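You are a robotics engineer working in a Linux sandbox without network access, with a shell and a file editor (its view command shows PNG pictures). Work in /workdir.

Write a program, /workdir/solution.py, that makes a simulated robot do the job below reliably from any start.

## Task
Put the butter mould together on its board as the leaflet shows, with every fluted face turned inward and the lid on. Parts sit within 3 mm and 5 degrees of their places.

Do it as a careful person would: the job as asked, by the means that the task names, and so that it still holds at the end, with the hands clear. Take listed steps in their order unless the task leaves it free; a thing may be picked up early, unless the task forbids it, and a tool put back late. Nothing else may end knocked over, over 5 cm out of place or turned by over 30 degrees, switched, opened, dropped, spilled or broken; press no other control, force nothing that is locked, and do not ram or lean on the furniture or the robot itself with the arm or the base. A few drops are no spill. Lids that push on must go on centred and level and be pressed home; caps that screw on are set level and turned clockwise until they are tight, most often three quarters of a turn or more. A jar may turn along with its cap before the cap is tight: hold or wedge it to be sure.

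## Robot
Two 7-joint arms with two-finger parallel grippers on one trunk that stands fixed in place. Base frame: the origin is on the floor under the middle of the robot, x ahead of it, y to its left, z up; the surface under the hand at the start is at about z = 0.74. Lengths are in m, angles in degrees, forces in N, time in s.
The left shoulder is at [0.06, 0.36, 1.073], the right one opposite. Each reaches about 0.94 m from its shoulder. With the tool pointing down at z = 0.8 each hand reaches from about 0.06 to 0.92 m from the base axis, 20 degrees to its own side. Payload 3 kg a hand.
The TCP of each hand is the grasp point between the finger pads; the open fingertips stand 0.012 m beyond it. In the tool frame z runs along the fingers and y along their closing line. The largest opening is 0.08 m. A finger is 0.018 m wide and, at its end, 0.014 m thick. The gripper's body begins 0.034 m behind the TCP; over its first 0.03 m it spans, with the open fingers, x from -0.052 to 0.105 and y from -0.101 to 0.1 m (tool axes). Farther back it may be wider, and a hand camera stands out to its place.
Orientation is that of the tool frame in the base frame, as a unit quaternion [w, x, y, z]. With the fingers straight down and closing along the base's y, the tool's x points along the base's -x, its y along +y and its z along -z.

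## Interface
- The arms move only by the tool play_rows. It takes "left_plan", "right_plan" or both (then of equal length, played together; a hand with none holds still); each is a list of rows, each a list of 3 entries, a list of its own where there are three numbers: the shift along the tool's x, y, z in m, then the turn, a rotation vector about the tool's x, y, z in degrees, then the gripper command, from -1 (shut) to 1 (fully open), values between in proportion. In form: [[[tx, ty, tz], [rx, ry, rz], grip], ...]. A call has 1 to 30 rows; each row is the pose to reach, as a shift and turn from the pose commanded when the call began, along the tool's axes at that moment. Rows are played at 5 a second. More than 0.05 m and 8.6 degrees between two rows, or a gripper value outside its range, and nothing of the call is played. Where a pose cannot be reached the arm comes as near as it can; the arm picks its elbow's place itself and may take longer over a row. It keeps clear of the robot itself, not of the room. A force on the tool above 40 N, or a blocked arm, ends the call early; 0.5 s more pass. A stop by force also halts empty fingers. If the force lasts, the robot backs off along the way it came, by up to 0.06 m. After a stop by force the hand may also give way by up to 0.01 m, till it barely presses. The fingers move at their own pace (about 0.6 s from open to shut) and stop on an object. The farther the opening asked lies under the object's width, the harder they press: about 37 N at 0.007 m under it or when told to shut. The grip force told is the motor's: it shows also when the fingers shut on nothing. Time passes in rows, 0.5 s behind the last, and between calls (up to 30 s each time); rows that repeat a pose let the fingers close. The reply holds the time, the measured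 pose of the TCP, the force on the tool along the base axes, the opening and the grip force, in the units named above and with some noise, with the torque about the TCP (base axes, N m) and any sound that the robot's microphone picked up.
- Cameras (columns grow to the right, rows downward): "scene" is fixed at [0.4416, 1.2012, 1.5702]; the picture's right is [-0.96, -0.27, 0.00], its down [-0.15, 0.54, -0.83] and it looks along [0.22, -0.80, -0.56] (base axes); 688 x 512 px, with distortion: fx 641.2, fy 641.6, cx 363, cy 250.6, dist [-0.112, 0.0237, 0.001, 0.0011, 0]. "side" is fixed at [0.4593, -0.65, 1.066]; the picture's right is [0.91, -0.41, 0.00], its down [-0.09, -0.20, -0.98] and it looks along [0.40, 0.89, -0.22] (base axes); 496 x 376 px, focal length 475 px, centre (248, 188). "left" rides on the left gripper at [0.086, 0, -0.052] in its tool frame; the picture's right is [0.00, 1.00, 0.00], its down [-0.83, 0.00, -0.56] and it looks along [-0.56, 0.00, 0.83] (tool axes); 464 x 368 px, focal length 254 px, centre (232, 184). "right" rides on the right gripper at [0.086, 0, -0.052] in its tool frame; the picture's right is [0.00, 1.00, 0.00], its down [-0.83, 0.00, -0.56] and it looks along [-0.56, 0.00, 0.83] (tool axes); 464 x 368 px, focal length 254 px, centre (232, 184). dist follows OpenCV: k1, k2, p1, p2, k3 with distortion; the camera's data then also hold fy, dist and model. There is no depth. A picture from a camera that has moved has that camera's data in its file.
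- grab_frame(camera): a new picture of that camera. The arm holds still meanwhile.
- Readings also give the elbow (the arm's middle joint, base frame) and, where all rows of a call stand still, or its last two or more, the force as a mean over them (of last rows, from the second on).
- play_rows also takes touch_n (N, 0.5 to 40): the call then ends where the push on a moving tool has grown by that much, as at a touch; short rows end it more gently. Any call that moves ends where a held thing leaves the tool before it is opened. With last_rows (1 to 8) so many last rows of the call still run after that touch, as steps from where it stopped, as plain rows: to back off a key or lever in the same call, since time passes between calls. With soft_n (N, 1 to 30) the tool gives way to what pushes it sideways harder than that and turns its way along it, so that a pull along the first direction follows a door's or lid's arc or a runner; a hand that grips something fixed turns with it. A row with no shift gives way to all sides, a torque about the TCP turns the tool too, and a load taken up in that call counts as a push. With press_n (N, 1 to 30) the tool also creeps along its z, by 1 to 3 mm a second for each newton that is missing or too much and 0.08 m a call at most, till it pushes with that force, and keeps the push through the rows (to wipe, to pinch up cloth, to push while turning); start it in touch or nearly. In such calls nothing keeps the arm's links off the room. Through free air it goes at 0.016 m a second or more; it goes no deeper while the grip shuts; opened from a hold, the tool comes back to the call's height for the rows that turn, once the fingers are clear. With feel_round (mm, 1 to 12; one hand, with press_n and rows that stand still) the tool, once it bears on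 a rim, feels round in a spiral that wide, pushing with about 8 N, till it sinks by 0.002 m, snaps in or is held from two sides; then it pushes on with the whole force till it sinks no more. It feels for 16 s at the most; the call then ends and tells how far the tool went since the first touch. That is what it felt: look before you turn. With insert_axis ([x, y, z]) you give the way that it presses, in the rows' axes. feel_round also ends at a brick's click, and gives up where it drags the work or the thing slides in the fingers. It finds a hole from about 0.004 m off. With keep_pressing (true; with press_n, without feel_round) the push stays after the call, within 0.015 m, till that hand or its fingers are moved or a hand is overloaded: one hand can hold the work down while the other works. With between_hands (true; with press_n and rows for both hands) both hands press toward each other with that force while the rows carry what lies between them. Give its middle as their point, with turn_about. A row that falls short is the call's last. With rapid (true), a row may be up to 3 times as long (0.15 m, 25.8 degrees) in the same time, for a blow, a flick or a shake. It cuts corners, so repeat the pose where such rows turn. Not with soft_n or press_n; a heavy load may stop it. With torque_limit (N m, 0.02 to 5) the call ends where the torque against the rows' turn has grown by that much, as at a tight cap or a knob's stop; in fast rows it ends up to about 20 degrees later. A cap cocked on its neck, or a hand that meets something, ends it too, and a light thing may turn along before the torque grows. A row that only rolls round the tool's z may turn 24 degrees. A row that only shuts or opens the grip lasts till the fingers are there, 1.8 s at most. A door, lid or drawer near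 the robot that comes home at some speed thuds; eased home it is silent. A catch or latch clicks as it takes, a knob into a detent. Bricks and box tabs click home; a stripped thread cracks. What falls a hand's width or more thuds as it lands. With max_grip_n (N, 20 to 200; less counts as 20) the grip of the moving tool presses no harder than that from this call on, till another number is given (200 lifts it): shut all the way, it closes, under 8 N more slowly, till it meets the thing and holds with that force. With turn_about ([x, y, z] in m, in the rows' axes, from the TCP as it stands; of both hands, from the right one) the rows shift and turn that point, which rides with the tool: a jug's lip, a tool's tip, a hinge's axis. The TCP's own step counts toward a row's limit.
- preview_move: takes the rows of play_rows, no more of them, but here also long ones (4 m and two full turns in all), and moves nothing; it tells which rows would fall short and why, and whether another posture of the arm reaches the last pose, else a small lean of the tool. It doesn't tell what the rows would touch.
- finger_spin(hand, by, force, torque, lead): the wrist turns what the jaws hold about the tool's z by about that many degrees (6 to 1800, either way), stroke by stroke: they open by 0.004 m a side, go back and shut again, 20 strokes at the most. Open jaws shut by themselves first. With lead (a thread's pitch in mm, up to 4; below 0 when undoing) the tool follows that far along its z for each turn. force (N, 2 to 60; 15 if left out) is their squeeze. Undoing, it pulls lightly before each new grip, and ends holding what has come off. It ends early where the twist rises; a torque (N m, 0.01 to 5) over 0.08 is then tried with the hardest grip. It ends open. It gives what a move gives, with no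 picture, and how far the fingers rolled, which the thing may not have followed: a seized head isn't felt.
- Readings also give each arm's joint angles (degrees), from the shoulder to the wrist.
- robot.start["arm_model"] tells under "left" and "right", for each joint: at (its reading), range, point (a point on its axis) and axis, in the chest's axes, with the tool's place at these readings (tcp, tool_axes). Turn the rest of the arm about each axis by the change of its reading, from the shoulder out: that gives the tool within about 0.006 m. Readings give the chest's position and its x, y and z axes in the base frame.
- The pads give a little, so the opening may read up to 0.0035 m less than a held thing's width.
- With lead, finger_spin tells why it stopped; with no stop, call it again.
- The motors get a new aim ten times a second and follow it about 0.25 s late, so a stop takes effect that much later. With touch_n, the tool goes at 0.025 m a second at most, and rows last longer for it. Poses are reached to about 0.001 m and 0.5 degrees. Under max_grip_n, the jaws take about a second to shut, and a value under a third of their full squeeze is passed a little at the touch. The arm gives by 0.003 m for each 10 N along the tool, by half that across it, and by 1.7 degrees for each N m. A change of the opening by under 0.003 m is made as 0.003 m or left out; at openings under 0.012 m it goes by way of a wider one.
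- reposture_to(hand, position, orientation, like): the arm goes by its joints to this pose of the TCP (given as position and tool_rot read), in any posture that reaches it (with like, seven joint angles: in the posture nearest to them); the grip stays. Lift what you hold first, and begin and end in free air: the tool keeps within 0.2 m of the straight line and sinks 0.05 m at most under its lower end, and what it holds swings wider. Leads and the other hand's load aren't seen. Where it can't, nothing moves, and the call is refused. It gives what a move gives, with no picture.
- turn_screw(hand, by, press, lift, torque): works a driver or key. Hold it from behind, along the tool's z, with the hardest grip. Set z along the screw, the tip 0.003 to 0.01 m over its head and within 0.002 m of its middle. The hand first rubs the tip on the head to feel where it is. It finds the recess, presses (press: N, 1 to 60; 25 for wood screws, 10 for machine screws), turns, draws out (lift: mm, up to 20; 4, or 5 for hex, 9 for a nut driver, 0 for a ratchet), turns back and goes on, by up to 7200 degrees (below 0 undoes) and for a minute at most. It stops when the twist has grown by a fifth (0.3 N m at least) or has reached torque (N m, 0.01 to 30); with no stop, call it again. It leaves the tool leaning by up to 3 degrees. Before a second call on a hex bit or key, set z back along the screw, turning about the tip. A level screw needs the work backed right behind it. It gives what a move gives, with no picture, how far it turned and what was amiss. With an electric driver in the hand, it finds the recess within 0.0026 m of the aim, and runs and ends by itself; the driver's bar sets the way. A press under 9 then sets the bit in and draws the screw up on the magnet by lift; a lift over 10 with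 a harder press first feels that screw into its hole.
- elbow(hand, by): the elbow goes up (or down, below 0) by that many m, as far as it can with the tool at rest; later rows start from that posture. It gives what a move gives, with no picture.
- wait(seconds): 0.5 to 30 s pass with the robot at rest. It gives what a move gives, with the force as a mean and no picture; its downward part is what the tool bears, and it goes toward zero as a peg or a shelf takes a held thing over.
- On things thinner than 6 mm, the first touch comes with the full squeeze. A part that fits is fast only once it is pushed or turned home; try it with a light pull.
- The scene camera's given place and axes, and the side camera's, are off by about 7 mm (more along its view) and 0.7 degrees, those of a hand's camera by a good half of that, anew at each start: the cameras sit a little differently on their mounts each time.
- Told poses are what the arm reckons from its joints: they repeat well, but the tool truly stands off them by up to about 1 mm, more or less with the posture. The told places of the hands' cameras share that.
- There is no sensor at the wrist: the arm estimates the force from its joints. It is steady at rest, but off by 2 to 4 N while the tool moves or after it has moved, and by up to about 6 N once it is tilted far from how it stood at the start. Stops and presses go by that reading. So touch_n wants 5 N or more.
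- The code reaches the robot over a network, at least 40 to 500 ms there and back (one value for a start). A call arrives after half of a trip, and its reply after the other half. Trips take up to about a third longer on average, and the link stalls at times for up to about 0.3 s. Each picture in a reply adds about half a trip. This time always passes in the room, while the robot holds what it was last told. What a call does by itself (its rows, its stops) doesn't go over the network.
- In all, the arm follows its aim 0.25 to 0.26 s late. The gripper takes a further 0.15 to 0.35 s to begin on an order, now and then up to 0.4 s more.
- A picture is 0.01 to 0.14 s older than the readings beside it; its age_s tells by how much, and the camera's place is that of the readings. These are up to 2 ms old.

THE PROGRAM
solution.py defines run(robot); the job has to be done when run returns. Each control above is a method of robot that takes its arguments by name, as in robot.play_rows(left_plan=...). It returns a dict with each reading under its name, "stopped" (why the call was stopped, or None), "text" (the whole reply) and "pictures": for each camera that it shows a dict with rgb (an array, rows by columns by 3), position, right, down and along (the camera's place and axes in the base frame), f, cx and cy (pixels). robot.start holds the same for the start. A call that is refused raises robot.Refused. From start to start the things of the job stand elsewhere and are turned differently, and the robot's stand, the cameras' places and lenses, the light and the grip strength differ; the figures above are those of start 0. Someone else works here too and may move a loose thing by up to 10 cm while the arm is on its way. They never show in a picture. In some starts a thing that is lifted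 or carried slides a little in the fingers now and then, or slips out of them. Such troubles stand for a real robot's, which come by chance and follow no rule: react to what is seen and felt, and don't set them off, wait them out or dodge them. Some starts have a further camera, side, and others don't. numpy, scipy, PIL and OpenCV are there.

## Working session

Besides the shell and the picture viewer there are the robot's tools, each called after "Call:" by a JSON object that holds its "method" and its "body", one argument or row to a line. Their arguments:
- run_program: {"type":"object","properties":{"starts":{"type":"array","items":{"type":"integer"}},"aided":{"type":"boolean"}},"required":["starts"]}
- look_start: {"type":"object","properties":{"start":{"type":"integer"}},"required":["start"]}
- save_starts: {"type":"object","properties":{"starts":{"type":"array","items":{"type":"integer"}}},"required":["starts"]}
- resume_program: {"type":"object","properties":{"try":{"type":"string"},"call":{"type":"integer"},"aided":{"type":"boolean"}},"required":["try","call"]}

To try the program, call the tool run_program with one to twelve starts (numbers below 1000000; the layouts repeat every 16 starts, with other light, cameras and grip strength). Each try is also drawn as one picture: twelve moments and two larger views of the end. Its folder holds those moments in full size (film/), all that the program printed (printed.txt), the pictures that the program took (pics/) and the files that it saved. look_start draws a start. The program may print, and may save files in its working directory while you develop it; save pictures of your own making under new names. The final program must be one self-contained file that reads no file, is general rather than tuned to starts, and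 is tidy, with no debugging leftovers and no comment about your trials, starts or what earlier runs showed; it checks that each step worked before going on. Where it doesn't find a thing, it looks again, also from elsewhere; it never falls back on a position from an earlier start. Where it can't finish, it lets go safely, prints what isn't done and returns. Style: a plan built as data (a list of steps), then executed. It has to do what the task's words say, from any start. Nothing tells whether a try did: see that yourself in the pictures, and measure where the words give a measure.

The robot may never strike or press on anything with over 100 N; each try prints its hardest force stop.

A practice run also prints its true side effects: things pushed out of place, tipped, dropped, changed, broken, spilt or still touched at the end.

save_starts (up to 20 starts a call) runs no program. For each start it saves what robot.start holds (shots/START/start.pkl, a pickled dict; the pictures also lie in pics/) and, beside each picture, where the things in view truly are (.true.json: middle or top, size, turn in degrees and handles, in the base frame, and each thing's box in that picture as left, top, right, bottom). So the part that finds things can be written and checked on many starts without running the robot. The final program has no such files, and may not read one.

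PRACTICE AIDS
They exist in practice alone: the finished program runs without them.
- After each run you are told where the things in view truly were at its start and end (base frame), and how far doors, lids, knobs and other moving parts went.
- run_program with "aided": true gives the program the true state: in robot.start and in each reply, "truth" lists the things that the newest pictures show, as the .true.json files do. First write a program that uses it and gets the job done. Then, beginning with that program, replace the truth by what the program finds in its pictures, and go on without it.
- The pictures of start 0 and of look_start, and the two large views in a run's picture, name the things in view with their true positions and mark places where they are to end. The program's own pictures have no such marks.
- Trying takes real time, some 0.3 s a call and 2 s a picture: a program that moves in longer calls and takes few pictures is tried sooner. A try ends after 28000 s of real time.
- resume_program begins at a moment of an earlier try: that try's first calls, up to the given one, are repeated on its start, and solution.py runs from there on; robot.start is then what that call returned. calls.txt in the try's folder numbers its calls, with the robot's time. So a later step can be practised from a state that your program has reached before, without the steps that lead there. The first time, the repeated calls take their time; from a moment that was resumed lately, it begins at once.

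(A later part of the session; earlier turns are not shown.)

View /workdir/dev/r.png

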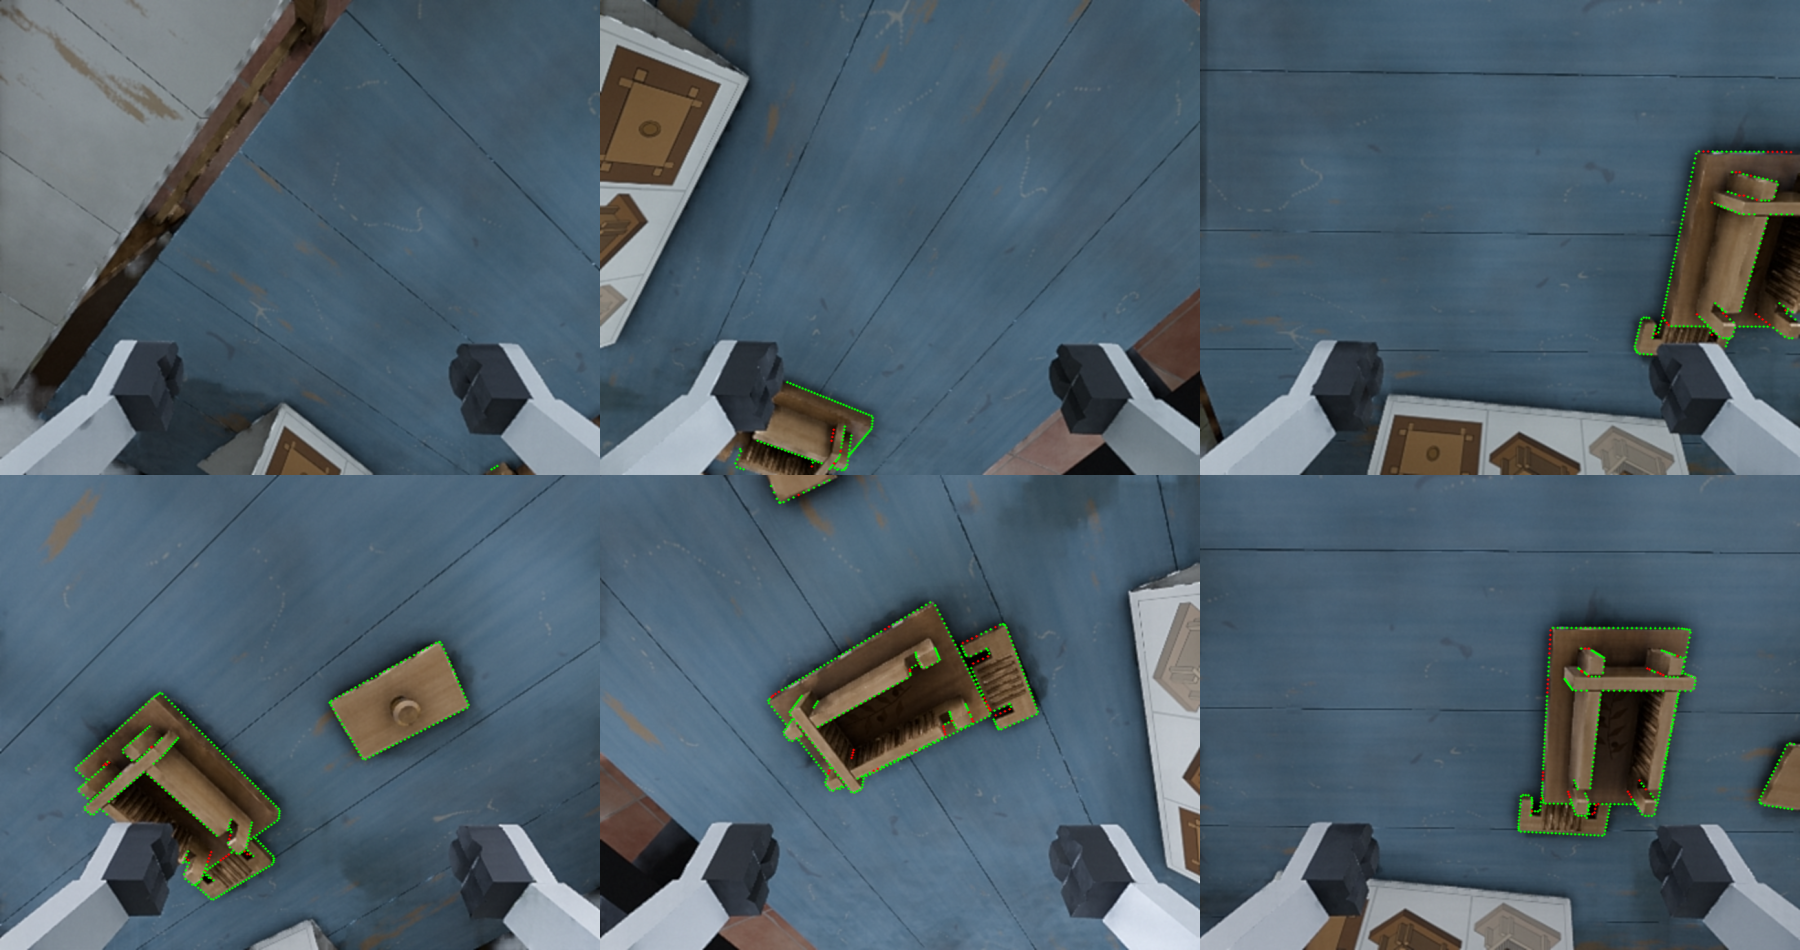

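```bash
cd /workdir; ls; wc -l src/*.py; cat src/d_planning.py
```

```text
dev
pics
runs
shots
solution.py
src
start0
  294 src/a_geometry.py
  189 src/b_arm.py
  405 src/c_vision.py
  189 src/d_planning.py
  215 src/e_bench.py
  283 src/f_work.py
 1575 total
# ---------------------------------------------------------------- planning

APPROACH = shift(z=-0.07)  # the hand comes and goes along its fingers
MARGIN = 0.014  # and keeps this far from things on its way

# Tool poses in a part's frame. A skew (lean, swing) is a misalignment that the closing jaws take out.
Grasps = namedtuple("Grasps", "tools costs width skews")
Holds = namedtuple("Holds", "arm thing tools reaches costs width")
Move = namedtuple("Move", "cost arm thing tool reach width goal")
Drag = namedtuple("Drag", "cost arm thing tools")


def make_grasps(shape, pads, costs, width, leans=(0,), swings=(0,)):
    tools = pads @ POINT_DOWN @ shift(z=-PAD)
    sound = np.isfinite(costs) & (HAND_BODY.at(tools).gap(shape.solid) > 3 * MM)
    return Grasps(tools[sound], costs[sound], width, grid(leans, swings).T)


def wall_grasps(shape, notch_x, notch_roll):
    """A wall by its two faces, from either long edge; and by its two long edges, from either face."""
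    height, tilts = shape.size[2], np.arange(-10, 61, 5)
    along, depth, tilt, flip, roll = grid(np.arange(-44, 45, 5.5), (10, 16, 23), tilts, (0, 180), (0, 180))
    pads = (shift(z=height / 2) @ turn(x=roll) @ turn(z=flip) @ shift(along * MM, 0, height / 2 - depth * MM)
            @ turn(y=tilt))
    costs = abs(along + 5.5) / 20 + abs(tilt - 10) / 25 + (23 - depth) / 5
    costs[(roll == notch_roll) & (abs(along) > notch_x - 15)] = np.inf
    yield make_grasps(shape, pads, costs, 0.012, (0, 10, -10, 20, -20, 30, -30), (0, 15, -15, 30, -30))
    along, rise, tilt, flip, roll = grid(np.arange(-45, 46, 9), (2, 4, 6, 8), tilts, (0, 180), (90, -90))
    pads = shift(z=height / 2) @ turn(x=roll) @ turn(z=flip) @ shift(along * MM, 0, rise * MM) @ turn(y=tilt)
    costs = np.where(abs(along) > notch_x - 15, np.inf, 1 + rise / 3 + abs(tilt) / 50)
    yield make_grasps(shape, pads, costs, height, swings=(0, 12, -12))


def lid_grasps():
    """The lid by its knob; and by its rim, for when it lies upside down."""
    height, heading, tilt = grid((34, 40), np.arange(0, 360, 10), np.arange(0, 51, 5))
    pads = shift(z=height * MM) @ turn(z=heading) @ turn(y=tilt)
    yield make_grasps(LID, pads, tilt / 20 + (height - 34) / 3, 0.028)
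    along, tilt, flip, roll = grid(np.arange(-40, 41, 10), np.arange(-10, 41, 10), (0, 180), (90, -90))
    pads = shift(z=0.009) @ turn(x=roll) @ turn(z=flip) @ shift(along * MM, 0, 0.025) @ turn(y=tilt)
    yield make_grasps(LID, pads, 2 + abs(along) / 20 + abs(tilt) / 25, 0.018, (0, 8, -8, 16, -16))


GRASPS = {SIDE: [*wall_grasps(SIDE, 61, 0)], END: [*wall_grasps(END, 36, 180)], LID: [*lid_grasps()]}


def wide(width):
    """The opening for coming over a part."""
    return min(width + 0.03, 0.08)


def slack(width):
    """The opening for letting go of it."""
    return min(width + 0.012, 0.08)


def work_cost(arm, tools, opening, obstacles, costs):
    """Add what it costs to work at each tool pose, for want of reach and of room."""
    costs = np.where(tools[:, 2, 2] < -0.45, costs, np.inf)
    for pose in (tools, tools @ APPROACH, shift(z=0.06) @ tools):
        open_ = np.isfinite(costs)
        costs[open_] += arm.strain(pose[open_])
    open_ = np.isfinite(costs)
    gap = arm.clearance(tools[open_], opening, obstacles, sweep=-APPROACH[2, 3])
    costs[open_] += np.where(gap > 1.5 * MM, 3 * np.clip(1 - gap / 0.012, 0, 1) ** 2, np.inf)
    return costs


def find_holds(arm, thing, grasps, obstacles):
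    """The grasps that an arm can get on a thing as it lies, each with the tool pose to reach for."""
    around, square = Boxes.joined([obstacles, thing.solid]), thing.pose @ grasps.tools
    pads = frame(position=(square @ shift(z=PAD))[:, :3, 3])
    level = unit(np.cross(square[:, :3, 1], (0, 0, 1)))
    best, reaches = np.full(len(square), np.inf), square.copy()
    for lean, swing in grasps.skews:
        tools = pads @ turn(z=swing) @ turn(*lean * level.T) @ inv(pads) @ square
        price = abs(lean) / 6 + abs(swing) / 10
        costs = work_cost(arm, tools, wide(grasps.width), around, np.where(best > price + 1, price, np.inf))
        reaches[costs < best], best = tools[costs < best], np.minimum(best, costs)
    got = np.isfinite(best)
    return Holds(arm, thing, grasps.tools[got], inv(thing.pose) @ reaches[got], (best + grasps.costs)[got],
                 grasps.width)


def cheapest(moves):
    return min(filter(None, moves), key=lambda move: move.cost, default=None)


def best_move(all_holds, goals, obstacles):
    """The cheapest move with any of the holds to any of the goals, or None."""
    moves = []
    for (arm, thing, tools, reaches, costs, width), goal in product(all_holds, goals):
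        costs = work_cost(arm, goal @ tools, slack(width), obstacles, costs)
        if np.isfinite(costs).any():
            best = costs.argmin()
            moves.append(Move(costs[best], arm, thing, tools[best], reaches[best], width, goal))
    return cheapest(moves)


def slides(thing, clutter, around):
    """Free ways for a thing to slide, as shifts; first those that end with most room around it, well in reach."""
    upright = thing.shape in (SIDE, END) and abs(thing.pose[2, 1]) < 0.5
    heading, length = grid(bearing(thing.pose[:3, 0]) + np.arange(0, 360, 180 if upright else 15),
                           (0.02, 0.04, 0.06, 0.09, 0.12, 0.16, 0.2))
    ways = shift(*[np.outer(length * way(np.radians(heading)), np.linspace(0, 1, 21)) for way in (np.cos, np.sin)])
    gaps = thing.shape.solid.at(shift(z=0.008) @ ways @ thing.pose).gap(clutter)
    free = gaps.min(1) > min(gaps[0, 0], 4 * MM) - 0.5 * MM
    spine = carry_points(ways[:, -1] @ thing.pose, thing.shape.size * [(-0.4, 0, 0.5), (0, 0, 0.5), (0.4, 0, 0.5)])
    room = np.minimum(around.distance(spine).min(1), 0.14).mean(1)
    remote = norm(np.maximum(abs(spine[:, 1, :2] - (0.62, 0)) - (0.12, 0.35), 0))
    return ways[free][np.argsort((0.5 * remote + 0.1 * length - room)[free])]


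def find_drag(arms, thing, way, obstacles):
    """The cheapest way to drag a thing along under the shut fingertips, or None."""
    along, heading, tilt = grid((0, 0.2, -0.2, 0.44, -0.44), range(0, 360, 30), (0, 15, -15, 30, 45))
    top = abs(thing.pose[2, 1:3]) @ thing.shape.size[1:] / 2 + 0.009 * np.sin(np.radians(abs(tilt)))
    spots = shift(*(thing.middle + np.outer(along * thing.shape.size[0], thing.pose[:3, 0])).T) @ shift(z=top)
    tools = way[:, None] @ (spots @ turn(z=bearing(thing.pose[:3, 0]) + heading) @ POINT_DOWN @ turn(y=tilt)
                            @ shift(z=-0.012))
    drags = []
    for arm in arms:
        costs = abs(along) * 8 + abs(tilt) / 15
        for stage in tools[::4]:
            costs = work_cost(arm, stage, 0, obstacles, costs)
        if np.isfinite(costs).any():
            drags.append(Drag(costs.min(), arm, thing, tools[:, costs.argmin()]))
    return cheapest(drags)


def lowest_heights(arm, way, obstacles, margin_at_ends):
    """Heights along a way at which the hand and its load pass just clear of everything, with easy slopes."""
    rows = np.arange(len(way))
    margins = np.minimum(margin_at_ends + 2 * MM * np.minimum(rows, rows[::-1]), MARGIN)
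    needed = np.full(len(way), np.inf)
    for height in np.arange(TABLE_Z + (0.04 if arm.held else 0.14), 1.12, 0.01):
        blocked = np.isinf(needed)
        if blocked.any():
            poses = shift(z=height - way[blocked, 2, 3]) @ way[blocked]
            gap = arm.clearance(poses, max(arm.width, arm.opening), obstacles)
            if arm.held:
                gap = np.minimum(gap, arm.held.shape.solid.at(poses @ arm.in_hand).gap(obstacles))
            needed[blocked] = np.where(gap > margins[blocked], height, np.inf)
    needed[[0, -1]] = np.maximum(needed[[0, -1]], way[[0, -1], 2, 3])
    return (needed - 0.02 * np.maximum(abs(rows[:, None] - rows) - 1, 0)).max(1)


def detours(arm, start, goal):
    """Stops on the way to try: none, then one nearer the shoulder, then ever farther off either end."""
    yield []
    between = arm.shoulder + 0.85 * ((start + goal)[:3, 3] / 2 - arm.shoulder)
    for heading in (0, 90, -90, 180):
        yield [shift(*between) @ turn(z=heading) @ POINT_DOWN]
    for spread in np.linspace(0.03, 0.15, 30):
        stops = np.array([shift(*NOISE.normal((-spread, 0), spread)) @ end for end in (start, goal)])
        stops = stops[np.isfinite(arm.strain(stops))]
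        yield from ([stop] for stop in stops)
        if len(stops) == 2:
            yield stops


def find_route(arm, goal, obstacles):
    """Poses that take the hand and its load to the goal, within reach and clear of the obstacles."""
    start, pace = arm.pose, 0.022 if arm.held else 0.035
    for margin_at_ends, detour in product((MARGIN, 0), detours(arm, start, goal)):
        stops = [start, *detour, goal]
        for long_ways in product((False, True), repeat=len(stops) - 1):
            way = np.concatenate([stops[:1], *map(glide, stops, stops[1:], long_ways, repeat(pace))])
            if arm.posture(way[1:])[2].min() < 3:
                continue
            heights = lowest_heights(arm, way, obstacles, margin_at_ends)
            if np.isfinite(heights).all():
                way[:, 2, 3] = heights if arm.held else np.maximum(heights, way[:, 2, 3])
                _, reach, angle = arm.posture(way[1:])
                if reach.min() > -0.004 and angle.min() > 3:
                    return np.concatenate([glide(start, way[0]), way[1:], glide(way[-1], goal)])
    raise Trouble(f"no way was found for the {arm.name} hand")


def viewpoint(arm, target, heading, obstacles):
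    """The cost and the tool pose of a good slanting look at a point, near the heading given."""
    swing, dip, distance = grid(range(-40, 41, 20), (45, 55, 65, 75), (0.18, 0.22, 0.27, 0.32))
    tools = (shift(*target) @ turn(z=heading + swing) @ POINT_DOWN @ turn(y=dip - 90) @ shift(z=-distance)
             @ inv(CAMERA))
    costs = arm.strain(tools) + abs(abs(swing) - 20) / 20 + abs(dip - 55) / 15 + distance / 0.05
    costs[(arm.clearance(tools, 0.08, obstacles) < 0.02) | (tools[:, 2, 3] < TABLE_Z + 0.12)] = np.inf
    return costs.min(), tools[costs.argmin()]
```

```bash
cd /workdir; cat src/f_work.py
```

```text
# ---------------------------------------------------------------- the work

def into_groove(toward):
    """A long side's way into its groove: one corner first, then up against the walls, then upright."""
    sx, sy = np.where(toward[:2] < 0, -1, 1)
    corner = shift(sx * 0.085, sy * 0.006)
    stages = ((-2.5, -2.5, 12, 2, 10), (-2.5, -2.5, 3.8, 2, 10), (1.5, 1, 3.3, 2, 10), (1.3, 0.5, 1, 2, 6),
              (1, 0.5, 0.5, 0, 3), (0.7, 0.5, -1.5, 0, 0))
    return [corner @ shift(sx * x * MM, sy * y * MM, z * MM) @ turn(-sy * roll, sx * pitch) @ inv(corner)
            for x, y, z, pitch, roll in stages]


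def straight_down(depth):
    """A part's way straight down into a seat of this depth."""
    return lambda _: [shift(z=depth + 0.006), shift(z=-0.003)]


# A step is done when so many parts of its shape are seated. Its entry gives the part's poses on the
# way in, from the seat; a part that stops higher than the margin has met something on that way.
Step = namedtuple("Step", "task shape count entry margin")
PLAN = [
    Step("stand the first long side in its groove", SIDE, 1, into_groove, 2.2 * MM),
    Step("stand the second long side in its groove", SIDE, 2, into_groove, 2.2 * MM),
    Step("lap the first short end over the sides", END, 1, straight_down(0.048), 6 * MM),
    Step("lap the second short end over the sides", END, 2, straight_down(0.048), 6 * MM),
    Step("put the lid on", LID, 1, straight_down(0.01), 4 * MM),
]
MOST_MOVES = 40
STOP_COST = 15


class Fitter(Bench):
    """Carries out the plan's steps."""

    def steps_left(self):
        shapes = [thing.shape for thing in self.seated()]
        return [step for step in PLAN if shapes.count(step.shape) < step.count]

    def advance(self, step):
        """Make one move: a part into its seat for this step, or else into a handier place."""
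        if drag := self.board_drag():
            return self.drag(drag)
        due = [earlier.shape for earlier in PLAN[:PLAN.index(step) + 1]]
        seated = [thing for thing in self.seated() if thing.shape in due]
        loose = [thing for thing in self.things if thing.shape is not BOARD and thing not in seated]
        strays = sorted((thing for thing in loose if not thing.on_table), key=lambda thing: -thing.middle[2])
        things = strays or [thing for thing in loose if thing.shape is step.shape]
        seats = {thing: self.open_seats(thing) if thing.shape is step.shape else [] for thing in things}
        for thing in things:
            self.face(thing)
        moves = (self.choose(thing, seats[thing], rests(thing.shape), self.obstacles(thing)) for thing in things)
        move = next(filter(None, moves), None) if strays else cheapest(moves)
        if not move:
            return self.drag(self.choose_drag(things[0], seats[things[0]]))
        self.take(move)
        if any(move.goal is seat for seat in seats[move.thing]):
            self.seat(move.arm, inv(self.board.pose) @ move.goal, step)
            self.inspect(move.thing)
        else:
            self.set_down(move.arm, move.goal)
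            if not move.thing.on_table:
                self.survey()

    def open_seats(self, thing):
        """The seats for a thing that no other part takes up or lies across."""
        taken = [self.seat_of(other) for other in self.seated() if other is not thing]
        blocking = self.clutter(thing, self.board, *self.seated())
        seats = [self.board.pose @ seat for seat in SEATS[thing.shape] if not any(seat is other for other in taken)]
        return [seat for seat in seats if thing.shape.solid.at(shift(z=[0, 0.04]) @ seat).gap(blocking).min() > 4 * MM]

    def choose(self, thing, seats, kinds_of_rest, obstacles, tries=10):
        """The first move of the best way to a seat, with stops on the table if need be; or None."""
        holds = [find_holds(arm, thing, grasps, obstacles) for arm in self.arms for grasps in GRASPS[thing.shape]]
        if not any(len(hold.tools) for hold in holds):
            return None
        move = best_move(holds, seats, obstacles) if thing.faced else None
        for kind, kind_of_rest in enumerate(kinds_of_rest):
            if move:
                break
            options = []
            for first in islice(self.moves_aside(holds, kind_of_rest, obstacles), tries):
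                rested = Thing(thing.shape, first.goal, faced=True)
                onward = self.choose(rested, seats, kinds_of_rest[:kind], obstacles, 2) if seats or kind else first
                if onward:
                    options.append(first._replace(cost=first.cost + onward.cost + STOP_COST))
            move = cheapest(options)
        return move

    def moves_aside(self, holds, kind_of_rest, obstacles):
        """Moves to open spots of the table, those near both the part and the board first."""
        thing = holds[0].thing
        x, y, yaw = grid(np.arange(0.45, 0.8, 0.05), np.arange(-0.45, 0.46, 0.05), range(0, 360, 30))
        spots = ((shift(x, y, TABLE_Z) @ turn(z=yaw))[:, None] @ kind_of_rest).reshape(-1, 4, 4)
        room = Boxes(thing.shape.solid.poses, thing.shape.solid.halves + 0.04)
        off_table = shift(z=0.041 * abs(kind_of_rest[0, 2, :3]).sum())
        spots = spots[room.at(off_table @ spots).gap(obstacles) > 0]
        way = sum(norm(spots[:, :3, 3] - place) for place in (thing.middle, self.board.middle, (0.5, 0, TABLE_Z)))
        for spot in spots[np.argsort(way + NOISE.normal(0, 0.06, len(way)))[:60]]:
            if move := best_move(holds, [spot], obstacles):
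                yield move

    def choose_drag(self, thing, seats):
        """A level drag after which a thing can be gripped, or else the drag that gains it the most room."""
        obstacles, clutter = self.obstacles(thing), self.clutter(thing)
        level_ways = ways = slides(thing, clutter, clutter)
        if not thing.on_table:
            below = np.array([[*thing.middle[:2], TABLE_Z]])
            level_ways = [way for way in slides(thing, clutter, self.clutter(thing, self.board))
                          if not self.board.solid.distance(carry_points(way[-1], below)).any()]
        for way in level_ways[:12]:
            drag, slid = find_drag(self.arms, thing, way, obstacles), Thing(thing.shape, way[-1] @ thing.pose, True)
            if drag and self.choose(slid, seats, rests(thing.shape), obstacles, 2):
                return drag
        for way in ways:
            if drag := find_drag(self.arms, thing, way, obstacles):
                return drag
        raise Trouble(f"no way was found to get at the {thing.shape.name}")

    def in_reach(self, board, spare):
        """Whether every seat of a board in this pose could be worked at, even a little farther off."""
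        board, built = shift(spare) @ board, [TABLE, *self.leaflet]
        for shape, seats in SEATS.items():
            tools, costs, width, _ = GRASPS[shape][0]
            for seat, twin in (seats, seats[::-1]):
                obstacles = Boxes.joined([*built, BOARD.solid.at(board), shape.solid.at(board @ twin)]
                                         if shape is not LID else built)
                if all(np.isinf(work_cost(arm, board @ seat @ tools, slack(width), obstacles, costs)).all()
                       for arm in self.arms):
                    return False
            built += [shape.solid.at(board @ seat) for seat in seats]
        return True

    def board_drag(self):
        """A drag that brings the bare board within reach, if it needs one."""
        board, clutter = self.board, self.clutter(self.board)
        if not all(thing.on_table for thing in self.things) or self.in_reach(board.pose, 0.008):
            return None
        ways = sorted(slides(board, clutter, clutter), key=lambda way: norm(way[-1, :3, 3]))
        drags = (find_drag(self.arms, board, way, self.obstacles(board))
                 for way in ways if self.in_reach(way[-1] @ board.pose, 0.025))
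        return next(filter(None, drags), None)

    def drag(self, drag):
        """Slide a part along under the fingertips, and see where it has got to."""
        _, arm, thing, tools = drag
        arm.opening = 0
        self.travel(arm, shift(z=0.015) @ tools[0] @ APPROACH)
        self.confirm(arm, thing)
        arm.follow(glide(arm.pose, shift(z=0.015) @ tools[0]))
        if not arm.feel(shift(z=-0.02) @ tools[0], force=6):
            raise Trouble(f"the {thing.shape.name} was not felt")
        start = arm.pose
        arm.play(tools[1:] @ inv(tools[0]) @ start, press_n=10, insert_axis=(-start[2, :3]).tolist())
        thing.pose = shift(z=start[2, 3] - arm.pose[2, 3]) @ arm.pose @ inv(start) @ thing.pose
        arm.follow(glide(arm.pose, shift(z=0.015) @ arm.pose @ APPROACH))
        if thing.on_table:
            self.confirm(arm, thing)
        else:
            self.survey()

    def confirm(self, arm, thing):
        """Make sure by eye of where a thing lies."""
        views, leeways = [arm.look()], (resting(thing, 2 * MM, 2), tumbling(thing, MM, 0.5))
        if not any(track(views, thing, leeway, self.things, 0.5) for leeway in leeways):
            self.surprises = views
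            raise Trouble(f"the {thing.shape.name} is not where it was")

    def take(self, move):
        """Come over a part, make sure of it by eye, grip it and lift it."""
        arm, thing = move.arm, move.thing
        arm.opening = wide(move.width)
        self.travel(arm, thing.pose @ move.reach @ APPROACH)
        for _ in range(3):
            self.confirm(arm, thing)
            reach = thing.pose @ move.reach
            distance, angle = apart(arm.pose, reach)
            if distance < 2.5 * MM and angle < 3:
                break
            if arm.feel(reach @ shift(z=-min(distance, 0.04)), reach, force=10):
                raise Trouble(f"the {arm.name} hand touched something on its way to the {thing.shape.name}")
        arm.grip(0)
        if not -0.004 < arm.width - move.width < 0.002:
            raise Trouble(f"the fingers closed to {arm.width / MM:.0f} mm on the {thing.shape.name}")
        arm.held, arm.in_hand = thing, inv(move.tool)
        arm.follow(glide(arm.pose, shift(z=0.015) @ arm.pose))

    def seat(self, arm, seat, step):
        """Bring the held part into its seat, pushing gently, and let go."""
        thing = arm.held
        way_in = seat @ step.entry((inv(self.board.pose @ seat) @ [*arm.shoulder, 1])[:3])
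        above = shift(z=way_in[0, 2, 3] + 0.008 - seat[2, 3]) @ seat
        for _ in range(2):
            self.track_mould([self.carry(arm, self.board.pose @ above)])
            first, *rest = self.board.pose @ way_in @ inv(arm.in_hand)
            arm.follow(glide(arm.pose, first))
            arm.feel(*rest, force=10)
            error = twist(inv(self.board.pose @ seat) @ thing.pose)
            if error[2] < step.margin and norm(error[3:]) < 3:
                return self.let_go(arm)
            arm.follow(glide(arm.pose, shift(z=above[2, 3] - seat[2, 3] - error[2]) @ arm.pose))
        raise Trouble(f"the {thing.shape.name} did not go into its seat")

    def set_down(self, arm, spot):
        """Stand the held part on the table."""
        thing = arm.held
        self.carry(arm, shift(z=0.02) @ spot)
        arm.feel(*shift(z=[0.008, -0.002]) @ spot @ inv(arm.in_hand), force=6)
        self.let_go(arm)
        thing.pose = spot

    def let_go(self, arm):
        arm.held = None
        arm.grip(max(arm.opening, slack(arm.width)))
        arm.follow(glide(arm.pose, arm.pose @ APPROACH))

    def inspect(self, thing):
        """Check by eye that a part sits in its seat, with its flutes inward."""
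        facing = bearing(-thing.pose[:3, 1])
        view = self.look_at(thing.middle, facing) or self.look_at(thing.middle, facing + 180)
        if not view:
            raise Trouble(f"the {thing.shape.name} could not be looked at")
        self.track_mould([view])
        found = track([view], thing, Freedom(thing.pose, np.array([MM, MM, 2 * MM, 2, 1, 1])), self.things, 0.5)
        if thing.shape is not LID and fluting([view], thing, self.things) < -0.5:
            thing.pose = thing.pose @ turn(z=180)
        if not found or self.seat_of(thing) is None:
            raise Trouble(f"the {thing.shape.name} does not sit right")

    def put_away(self, arm):
        """Put the held part down on an open spot, or else right where it is."""
        arm.play(glide(arm.pose, shift(z=0.03) @ arm.pose))
        thing, tools = arm.held, inv(arm.in_hand)[None]
        holds, obstacles = [Holds(arm, thing, tools, tools, np.zeros(1), arm.width)], self.obstacles(thing)
        moves = (move for kind in rests(thing.shape) for move in self.moves_aside(holds, kind, obstacles))
        for move in islice(moves, 3):
            try:
                self.travel(arm, shift(z=0.04) @ move.goal @ tools[0])
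                break
            except Trouble:
                if not arm.held:
                    raise
        arm.feel(shift(z=TABLE_Z - arm.pose[2, 3]) @ arm.pose, force=6)
        self.let_go(arm)

    def free_hands(self):
        """Put down what is still held, and back away from the table."""
        for arm in self.arms:
            if arm.held:
                self.put_away(arm)
            elif arm.pose[2, 3] < TABLE_Z + 0.12:
                self.let_go(arm)


def finish(fitter):
    """Work until the plan is done or too much has gone wrong."""
    shaken = True
    for _ in range(MOST_MOVES):
        try:
            if shaken:
                fitter.free_hands()
                fitter.survey()
            shaken = False
            if not fitter.steps_left():
                return
            fitter.advance(fitter.steps_left()[0])
        except Trouble as trouble:
            print(f"Looking again: {trouble}.")
            shaken = True
            if fitter.busy:
                fitter.busy.mishaps.append(fitter.busy.pose)


def run(robot):
    fitter = Fitter(robot)
    finish(fitter)
    try:
        fitter.free_hands()
        for arm in fitter.arms:
            fitter.park(arm)
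    except Trouble as trouble:
        print(f"The hands are not back at rest: {trouble}.")
    for step in fitter.steps_left():
        print(f"Not done: {step.task}.")
```

```bash
cd /workdir; cat src/a_geometry.py src/b_arm.py
```

```text
"""Put the butter mould together on its board.

The hand cameras find the parts by fitting their known outlines to the pictures. PLAN lists
the leaflet's steps; each is planned for reach and clearance, carried out, and checked by eye.
Lengths are in m, angles in degrees, and poses are 4 x 4 matrices in the base frame.
"""
from collections import namedtuple
from itertools import islice, product, repeat

import cv2
import numpy as np
from scipy.ndimage import gaussian_filter
from scipy.spatial.transform import Rotation

TABLE_Z = 0.74
HANDS = ("left", "right")
MM = 0.001


class Trouble(Exception):
    """A step went wrong in a way that a fresh look and another attempt may mend."""


# ---------------------------------------------------------------- poses and boxes

def frame(rotation=np.eye(3), position=(0, 0, 0)):
    rotation, position = np.asarray(rotation, float), np.asarray(position, float)
    pose = np.zeros(np.broadcast_shapes(rotation.shape[:-2], position.shape[:-1]) + (4, 4))
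    pose[..., :3, :3], pose[..., :3, 3], pose[..., 3, 3] = rotation, position, 1
    return pose


def shift(x=0, y=0, z=0):
    return frame(position=np.stack(np.broadcast_arrays(x, y, z), -1))


def turn(x=0, y=0, z=0):
    """The pose that turns by this rotation vector."""
    vector = np.stack(np.broadcast_arrays(x, y, z), -1).astype(float)
    matrix = Rotation.from_rotvec(vector.reshape(-1, 3), degrees=True).as_matrix()
    return frame(matrix.reshape(vector.shape + (3,)))


def inv(pose):
    back = np.swapaxes(pose[..., :3, :3], -1, -2)
    return frame(back, -(back @ pose[..., :3, 3:])[..., 0])


def twist(pose):
    """A pose as six numbers: its shift and its rotation vector."""
    vector = Rotation.from_matrix(pose[..., :3, :3]).as_rotvec(degrees=True)
    return np.concatenate([pose[..., :3, 3], vector], -1)


def untwist(six):
    six = np.moveaxis(np.asarray(six, float), -1, 0)
    return shift(*six[:3]) @ turn(*six[3:])


def apart(a, b):
    """Distance and angle between two poses."""
    six = twist(inv(a) @ b)
    return norm(six[:3]), norm(six[3:])


def unlikeness(a, b):
    """One measure of how two poses differ: 1 is 0.1 m, or about 40 degrees."""
    return np.linalg.norm((a - b) * (1, 1, 1, 10), axis=(-1, -2))


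def carry_points(pose, points):
    return points @ np.swapaxes(pose[..., :3, :3], -1, -2) + pose[..., None, :3, 3]


def norm(vectors):
    return np.linalg.norm(vectors, axis=-1)


def unit(vectors):
    return vectors / (norm(vectors)[..., None] + 1e-12)


def dot(a, b):
    return (a * b).sum(-1)


def wrap(angle):
    return (angle + 180) % 360 - 180


def bearing(vector):
    return np.degrees(np.arctan2(vector[..., 1], vector[..., 0]))


def grid(*axes):
    """Every combination of the given values, one array for each axis."""
    return np.array(list(product(*axes)), float).T


class Boxes(namedtuple("Boxes", "poses halves")):
    """A solid made of boxes."""

    @classmethod
    def spanning(cls, *spans):
        """Boxes from their spans (x0, x1, y0, y1, z0, z1) in mm."""
        spans = np.array(spans, float).reshape(-1, 3, 2) * MM
        return cls(frame(position=spans.mean(2)), np.ptp(spans, axis=2) / 2)

    @classmethod
    def joined(cls, solids):
        poses, halves = zip(cls.spanning(), *solids)
        return cls(np.concatenate(poses), np.concatenate(halves))

    def at(self, pose):
        return Boxes(pose[..., None, :, :] @ self.poses, self.halves)

    def distance(self, points):
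        """From each of (..., n, 3) points to each box, as (..., box, n)."""
        local = carry_points(inv(self.poses), points[..., None, :, :])
        return norm(np.maximum(abs(local) - self.halves[:, None], 0))

    def gap(self, other):
        """Clearance to another solid, for each of this one's poses; below 0 they overlap."""
        gaps = other.distance(self.poses[..., :3, 3]) - norm(self.halves)
        *which, theirs, mine = near = np.nonzero(gaps < 0.03)
        relative = inv(other.poses)[theirs] @ self.poses[(*which, mine)]
        rot, t = relative[:, :3, :3], relative[:, :3, 3]
        size, a, b = abs(rot), other.halves[theirs], self.halves[mine]
        exact = np.maximum((abs(t) - a - dot(size, b[:, None])).max(1),
                           (abs((rot * t[..., None]).sum(1)) - b - (size * a[..., None]).sum(1)).max(1))
        for i, j in product(range(3), repeat=2):
            i1, i2, j1, j2 = (i + 1) % 3, (i + 2) % 3, (j + 1) % 3, (j + 2) % 3
            across = (abs(t[:, i2] * rot[:, i1, j] - t[:, i1] * rot[:, i2, j])
                      - a[:, i1] * size[:, i2, j] - a[:, i2] * size[:, i1, j]
                      - b[:, j1] * size[:, i, j2] - b[:, j2] * size[:, i, j1])
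            length = np.sqrt(np.maximum(1 - rot[:, i, j] ** 2, 0))
            exact = np.maximum(exact, np.where(length > 0.05, across / np.maximum(length, 0.05), -1))
        gaps[near] = exact
        return gaps.min((-1, -2), initial=1)

    def hides(self, eye, points):
        """Which points this solid hides from the eye."""
        into = inv(self.poses)
        origin = carry_points(into, eye[None])
        ray = carry_points(into, points) - origin + 1e-12
        half = (self.halves - 0.4 * MM)[:, None]
        one, two = (-half - origin) / ray, (half - origin) / ray
        enter, leave = np.minimum(one, two).max(-1), np.maximum(one, two).min(-1)
        return ((enter < leave) & (enter < 1) & (leave > 0)).any(0)


# ---------------------------------------------------------------- the parts
# A part's origin is under its middle; x runs along it, z up, and a wall's flutes face +y.

Edges = namedtuple("Edges", "points along face_a face_b rim")


class Shape:
    def __init__(self, name, size, solid, edges):
        self.name, self.size, self.solid, self.edges = name, size, solid, edges


def edge(start, end, face_a, face_b, rim=False):
    """Sample points on the edge between two faces; beyond a rim lies a dark hollow."""
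    start, end = np.array(start, float), np.array(end, float)
    length = norm(end - start)
    if length < 5:
        return []
    places = np.linspace(2.5, length - 2.5, max(3, int(length / 5))) / length
    return [((start + s * (end - start)) * MM, (end - start) / length, face_a, face_b, rim) for s in places]


def prism_edges(profile, half):
    """The edges of a counterclockwise (x, z) profile in mm, drawn out to y = +-half."""
    corners = np.array([(x, 0, z) for x, z in profile], float)
    runs = unit(np.roll(corners, -1, 0) - corners)
    normals = np.cross(runs, (0, -1, 0))
    y, samples = np.array([0, 1.0, 0]), []
    for i, corner in enumerate(corners):
        samples += edge(corner - half * y, corner + half * y, normals[i - 1], normals[i])
        for side in (y, -y):
            samples += edge(corner + half * side, corners[(i + 1) % len(corners)] + half * side, normals[i], side)
    return samples


def make_shape(name, size, spans, samples):
    return Shape(name, np.array(size) * MM, Boxes.spanning(*spans), Edges(*map(np.array, zip(*samples))))


def make_wall(name, length, height, notch_x, notched_on_top):
    """A 12 mm plate with two chamfered notches, 13 mm wide and 24 mm deep."""
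    end, inner, outer, chamfer = length / 2, notch_x - 6.5, notch_x + 6.5, 1.5
    half = [(inner - chamfer, 0), (inner, chamfer), (inner, 24), (outer, 24), (outer, chamfer),
            (outer + chamfer, 0), (end, 0), (end, height)]
    profile = half + [(-x, z) for x, z in half[::-1]]
    spans = [(-end, end, 24, height), (-inner, inner, 0, 25), (outer, end, 0, 25), (-end, -outer, 0, 25)]
    if notched_on_top:
        profile = [(-x, height - z) for x, z in profile]
        spans = [(x0, x1, height - z1, height - z0) for x0, x1, z0, z1 in spans]
    return make_shape(name, (length, 12, height), [(x0, x1, -6, 6, z0, z1) for x0, x1, z0, z1 in spans],
                      prism_edges(profile, 6))


def make_board():
    samples = prism_edges([(-105, 0), (105, 0), (105, 20), (-105, 20)], 70)
    for y in (-36, 36):
        corners = np.array([(-86, y - 6.5, 20), (86, y - 6.5, 20), (86, y + 6.5, 20), (-86, y + 6.5, 20)])
        for start, end in zip(corners, np.roll(corners, -1, 0)):
            samples += edge(start, end, (0, 0, 1), unit(np.cross((0, 0, 1), end - start)), rim=True)
    return make_shape("board", (210, 140, 20), [(-105, 105, -70, 70, 0, 20)], samples)


def make_knob():
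    """The rims of the lid's knob, in the lid's frame."""
    up, samples = np.array([0, 0, 1.0]), []
    for out, along, *_ in np.swapaxes(turn(z=np.arange(0, 360, 15))[:, :3, :3], 1, 2):
        faces = up, unit(out + up), out, unit(out - up)
        for (radius, z), above, below in zip(((10, 48), (14, 44), (14, 35)), faces, faces[1:]):
            samples.append(((radius * out + z * up) * MM, along, above, below, False))
    return make_shape("knob", (28, 28, 48), [(-66, 66, -41, 41, 10, 18)], samples)


BOARD = make_board()
KNOB = make_knob()
SIDE = make_wall("long side", 170, 54, 61, True)
END = make_wall("short end", 112, 48, 36, False)
LID = make_shape("lid", (132, 82, 18),
                 [(-66, 66, -41, 41, 10, 18), (-54, 54, -29, 29, 0, 11), (-14, 14, -14, 14, 17, 48)],
                 prism_edges([(-65.8, 10.4), (65.8, 10.4), (65.8, 17.8), (-65.8, 17.8)], 40.9))
PARTS = (BOARD, LID, SIDE, SIDE, END, END)

# Where the parts belong, in the board's frame, with the flutes turned inward.
SEATS = {
    SIDE: (shift(0, -0.036, 0.014), shift(0, 0.036, 0.014) @ turn(z=180)),
    END: (shift(0.061, 0, 0.02) @ turn(z=90), shift(-0.061, 0, 0.02) @ turn(z=-90)),
    LID: (shift(z=0.058), shift(z=0.058) @ turn(z=180)),
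}

# The leaflet's frame is at the middle of its foot; it leans back toward its +x.
LEAFLET_LEAN = turn(y=27)
LEAFLET = Boxes.spanning((-9, 120, -218, 218, 0, 310)).at(LEAFLET_LEAN)
TABLE = Boxes.spanning((250, 1500, -1000, 1000, -100, 0)).at(shift(z=TABLE_Z))


class Thing:
    """A part, with where it was last seen and whether its fluted face is known."""

    def __init__(self, shape, pose, faced=False):
        self.shape, self.pose = shape, pose
        self.faced = faced or shape in (BOARD, LID)

    @property
    def solid(self):
        return self.shape.solid.at(self.pose)

    @property
    def middle(self):
        return (self.pose @ shift(z=self.shape.size[2] / 2))[:3, 3]

    @property
    def on_table(self):
        """Whether it rests squarely on the table."""
        up = abs(self.pose[2, :3])
        return up.max() > 0.998 and self.middle[2] - self.shape.size[up.argmax()] / 2 < TABLE_Z + 3 * MM


def rests(shape):
    """The ways to put a part down, the handiest kind first: upright, on end, flat.

    A lid may also be let go leaning on a long edge, to tip onto its plug.
    """
    if shape is BOARD:
        return [turn(z=[0])]
    if shape is LID:
        return [turn(z=[0]), shift(z=0.025) @ turn(x=[50, -50])]
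    length, thickness, height = shape.size
    middle = shift(z=-height / 2)
    return [turn(z=[0]), shift(z=length / 2) @ turn(y=[90, -90]) @ middle,
            shift(z=thickness / 2) @ turn(x=[90, -90]) @ middle]


def merged(things):
    """One rigid thing made of several, in the first one's frame."""
    first, edges = things[0], []
    poses = [inv(first.pose) @ thing.pose for thing in things]
    for thing, pose in zip(things, poses):
        others = Boxes.joined(other.solid for other in things if other is not thing)
        bare = others.distance(carry_points(thing.pose, thing.shape.edges.points)).min(0, initial=1) > 1.5 * MM
        points, *directions, rim = (column[bare] for column in thing.shape.edges)
        edges.append([carry_points(pose, points), *[way @ pose[:3, :3].T for way in directions], rim])
    solid = Boxes.joined(thing.shape.solid.at(pose) for thing, pose in zip(things, poses))
    return Thing(Shape("mould", first.shape.size, solid, Edges(*map(np.concatenate, zip(*edges)))), first.pose)


# ---------------------------------------------------------------- the arms

POINT_DOWN = turn(y=180)
ELBOW_UP = [0, 10, 0, 110, 0, 60, 0]
PAD = 0.004  # the middle of the pads lies this far beyond the TCP
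CAMERA = shift(0.086, 0, -0.052) @ turn(y=-34.26)  # its z is the line of sight
HAND_BODY = Boxes.spanning((-21, 21, -101, 101, -50, -34), (-31, 31, -101, 101, -105, -48),
                           (-52, -28, -17, 17, -82, -44), (72, 111, -16, 16, -82, -46),
                           (28, 80, -8, 8, -96, -66), (-46, 46, -95, 95, -155, -105),
                           (-52, 52, -52, 52, -295, -155))
WRIST = Boxes.spanning((-55, 55, -130, 55, -55, 55))  # the forearm meets it from one side


def fingers(opening):
    inner = opening / 2 / MM
    spans = [(-9.5, 9.5, inner, inner + 14.5, -6, 12), (-11, 11, inner + 7, inner + 27, -36, -6)]
    return Boxes.spanning(*spans, *[(x0, x1, -y1, -y0, z0, z1) for x0, x1, y0, y1, z0, z1 in spans])


def hand_solid(opening, sweep):
    """The room that the hand takes up, with the last stretch of its way along its fingers."""
    poses, halves = Boxes.joined([HAND_BODY, fingers(opening)])
    return Boxes(poses @ shift(z=-sweep / 2), halves + (0, 0, sweep / 2))


def lean_and_heading(pose):
    """Split a tool pose into a level rotation vector and a turn about the vertical."""
    axis = np.cross((0, 0, -1), pose[:3, 2])
    lean = unit(axis) * np.degrees(np.arctan2(norm(axis), -pose[2, 2]))
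    return lean, bearing(-(turn(*-lean) @ pose)[:3, 0])


def glide(start, end, long_way=False, step=0.035, angle=7.0):
    """Poses on the straight way from start to end, easing in and out."""
    (lean0, head0), (lean1, head1) = lean_and_heading(start), lean_and_heading(end)
    swing = wrap(head1 - head0)
    swing -= 360 * np.sign(swing) * long_way
    rows = max(norm(end[:3, 3] - start[:3, 3]) / step, (abs(swing) + norm(lean1 - lean0)) / angle)
    count = int(np.ceil(rows)) + (2 if rows > 1 else 0)
    speed = np.ones(max(count, 1))
    speed[[0, -1]] = 0.4
    s = np.cumsum(speed)[:, None] / speed.sum()
    return (frame(position=start[:3, 3] + s * (end[:3, 3] - start[:3, 3]))
            @ turn(*(lean0 + s * (lean1 - lean0)).T) @ turn(z=head0 + s[:, 0] * swing) @ POINT_DOWN)


class Arm:
    """One arm: what it can reach, and its moves by tool poses."""

    def __init__(self, link, name):
        self.link, self.name, self.opening = link, name, 0.08
        self.camera, self.held, self.in_hand, self.mishaps = Camera(), None, None, []
        model = link.start["arm_model"][name]
        points, tool_z = np.array(model["point"]), np.array(model["tool_axes"][2])
        self.shoulder = points[0] + link.start["chest position"]
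        self.upper, self.fore = norm(points[3] - points[1]), norm(points[4] - points[3])
        to_tool = model["tcp"] - points[4]
        self.length = to_tool @ tool_z
        self.offset = norm(to_tool - self.length * tool_z)
        self.roll_sign = np.sign(tool_z @ model["axis"][6])
        self.roll_range = model["range"][6]
        self.side = np.sign(self.shoulder[1])

    @property
    def pose(self):
        w, x, y, z = self.link.readings[self.name + "_tool_rot"]
        return frame(Rotation.from_quat([x, y, z, w]).as_matrix(), self.link.readings[self.name + "_position"])

    @property
    def width(self):
        return self.link.readings[self.name + "_width"]

    @property
    def contorted(self):
        """Whether the elbow has swung far from where the reach is reckoned with it."""
        swing, _, upper_roll = self.link.readings[self.name + "_joint angles"][:3]
        return abs(swing) > 90 or abs(upper_roll) > 50

    def straighten(self):
        """Bring the elbow back up, with the hand in free air."""
        readings = self.link.readings
        self.link.call("reposture_to", hand=self.name, position=readings[self.name + "_position"],
                       orientation=readings[self.name + "_tool_rot"], like=ELBOW_UP)

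    def posture(self, poses):
        """With the elbow up: the wrist's pose, the spare reach, and the wrist joints' spare angle."""
        z = poses[..., :3, 2]
        behind = poses[..., :3, 3] - self.length * z - self.shoulder
        forearm = unit(behind)
        for _ in range(6):
            outward = unit(forearm - dot(forearm, z)[..., None] * z)
            wrist = behind - self.offset * outward
            span, line = norm(wrist), unit(wrist)
            hinge = unit(np.cross((0, 0, 1), line))
            cosine = (span ** 2 + self.fore ** 2 - self.upper ** 2) / (2 * span * self.fore)
            droop = (np.arccos(np.clip(cosine, -1, 1)) + np.radians(12.1))[..., None]
            forearm = np.cos(droop) * line + np.sin(droop) * np.cross(hinge, line)
        back = -poses[..., :3, 0]
        roll = self.roll_sign * np.degrees(np.arctan2(dot(np.cross(outward, back), z), dot(outward, back)))
        low, high = self.roll_range
        rolled = abs(wrap(roll - (low + high) / 2))
        bend = np.degrees(np.arccos(np.clip(dot(forearm, z), -1, 1)))
        twisted = np.degrees(np.arccos(np.clip(dot(np.cross(outward, z), hinge), -1, 1)))
        spare_angle = np.minimum.reduce([(high - low) / 2 - rolled, 2 * (bend - 5), 130 - twisted])
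        wrist = frame(np.stack([outward, np.cross(z, outward), z], -1), wrist + self.shoulder)
        return wrist, np.minimum(self.upper + self.fore - span, span - 0.3), spare_angle

    def strain(self, poses):
        """A cost of nearing the arm's limits or poses where things went wrong; infinite if it is too much."""
        _, reach, angle = self.posture(poses)
        mishaps = sum(np.maximum(1 - unlikeness(poses, mishap), 0) for mishap in self.mishaps)
        cost = np.clip(1 - reach / 0.025, 0, 1) ** 2 + np.clip(1 - angle / 30, 0, 1) ** 2 + mishaps
        return np.where((reach > 0.5 * MM) & (angle > 6) & (mishaps < 2.2), 3 * cost, np.inf)

    def clearance(self, poses, opening, obstacles, sweep=0):
        """How far the hand and the wrist stay from the obstacles at each pose."""
        wrist = WRIST.at(self.posture(poses)[0])
        return np.minimum(hand_solid(opening, sweep).at(poses).gap(obstacles), wrist.gap(obstacles))

    def rows(self, poses):
        grip = self.opening / 0.04 - 1
        return {self.name + "_plan": [[six[:3].tolist(), six[3:].tolist(), grip]
                                      for six in twist(inv(self.pose) @ np.array(poses))]}

    def play(self, poses, **limits):
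        """Go through the poses. Returns why the arm stopped early, or None."""
        for first in range(0, len(poses), 22):
            stopped = self.link.call("play_rows", **self.rows(poses[first:first + 22]), **limits)["stopped"]
            if self.held:
                part, part.pose = self.held, self.pose @ self.in_hand
                if self.width < 0.005 or "left the tool" in (stopped or ""):
                    self.held = None
                    raise Trouble(f"the {part.shape.name} slipped out of the {self.name} hand")
            if stopped:
                return stopped
        return None

    def follow(self, poses):
        """Go through free air and come to rest at the last pose."""
        goal = poses[-1]
        for _ in range(3):
            stopped = self.play([*poses, goal])
            if stopped:
                raise Trouble(f"the {self.name} hand {stopped}")
            distance, angle = apart(self.pose, goal)
            if distance < 0.005 and angle < 2.5:
                return
            poses = glide(self.pose, goal)
        raise Trouble(f"the {self.name} hand fell short by {distance / MM:.0f} mm and {angle:.0f} degrees")

    def feel(self, *poses, force=8):
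        """Go slowly by way of the poses. Returns whether something was touched.

        The force reading can jump in free air, so a stop only counts once the hand gets no farther.
        """
        way = np.concatenate([glide(a, b, step=0.005, angle=2) for a, b in zip([self.pose, *poses], poses)])
        for attempt in range(6):
            before = self.pose
            if not self.play(way, touch_n=force):
                return False
            if attempt and apart(before, self.pose)[0] < 2 * MM:
                break
            way = way[min(unlikeness(way, self.pose).argmin() + 1, len(way) - 1):]
        return True

    def grip(self, opening):
        self.opening = opening
        self.play([self.pose] * 4)

    def look(self):
        picture = self.link.call("grab_frame", camera=self.name)["pictures"][self.name]
        return View(self.camera, picture, fingers(self.width).at(self.pose))


class Link:
    """The robot, with its latest readings."""

    def __init__(self, robot):
        self.robot, self.start, self.readings = robot, robot.start, dict(robot.start)

    def call(self, control, **arguments):
        try:
            reply = getattr(self.robot, control)(**arguments)
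        except self.robot.Refused as refusal:
            raise Trouble(f"{control} was refused: {refusal}") from None
        self.readings.update(reply)
        return reply
```

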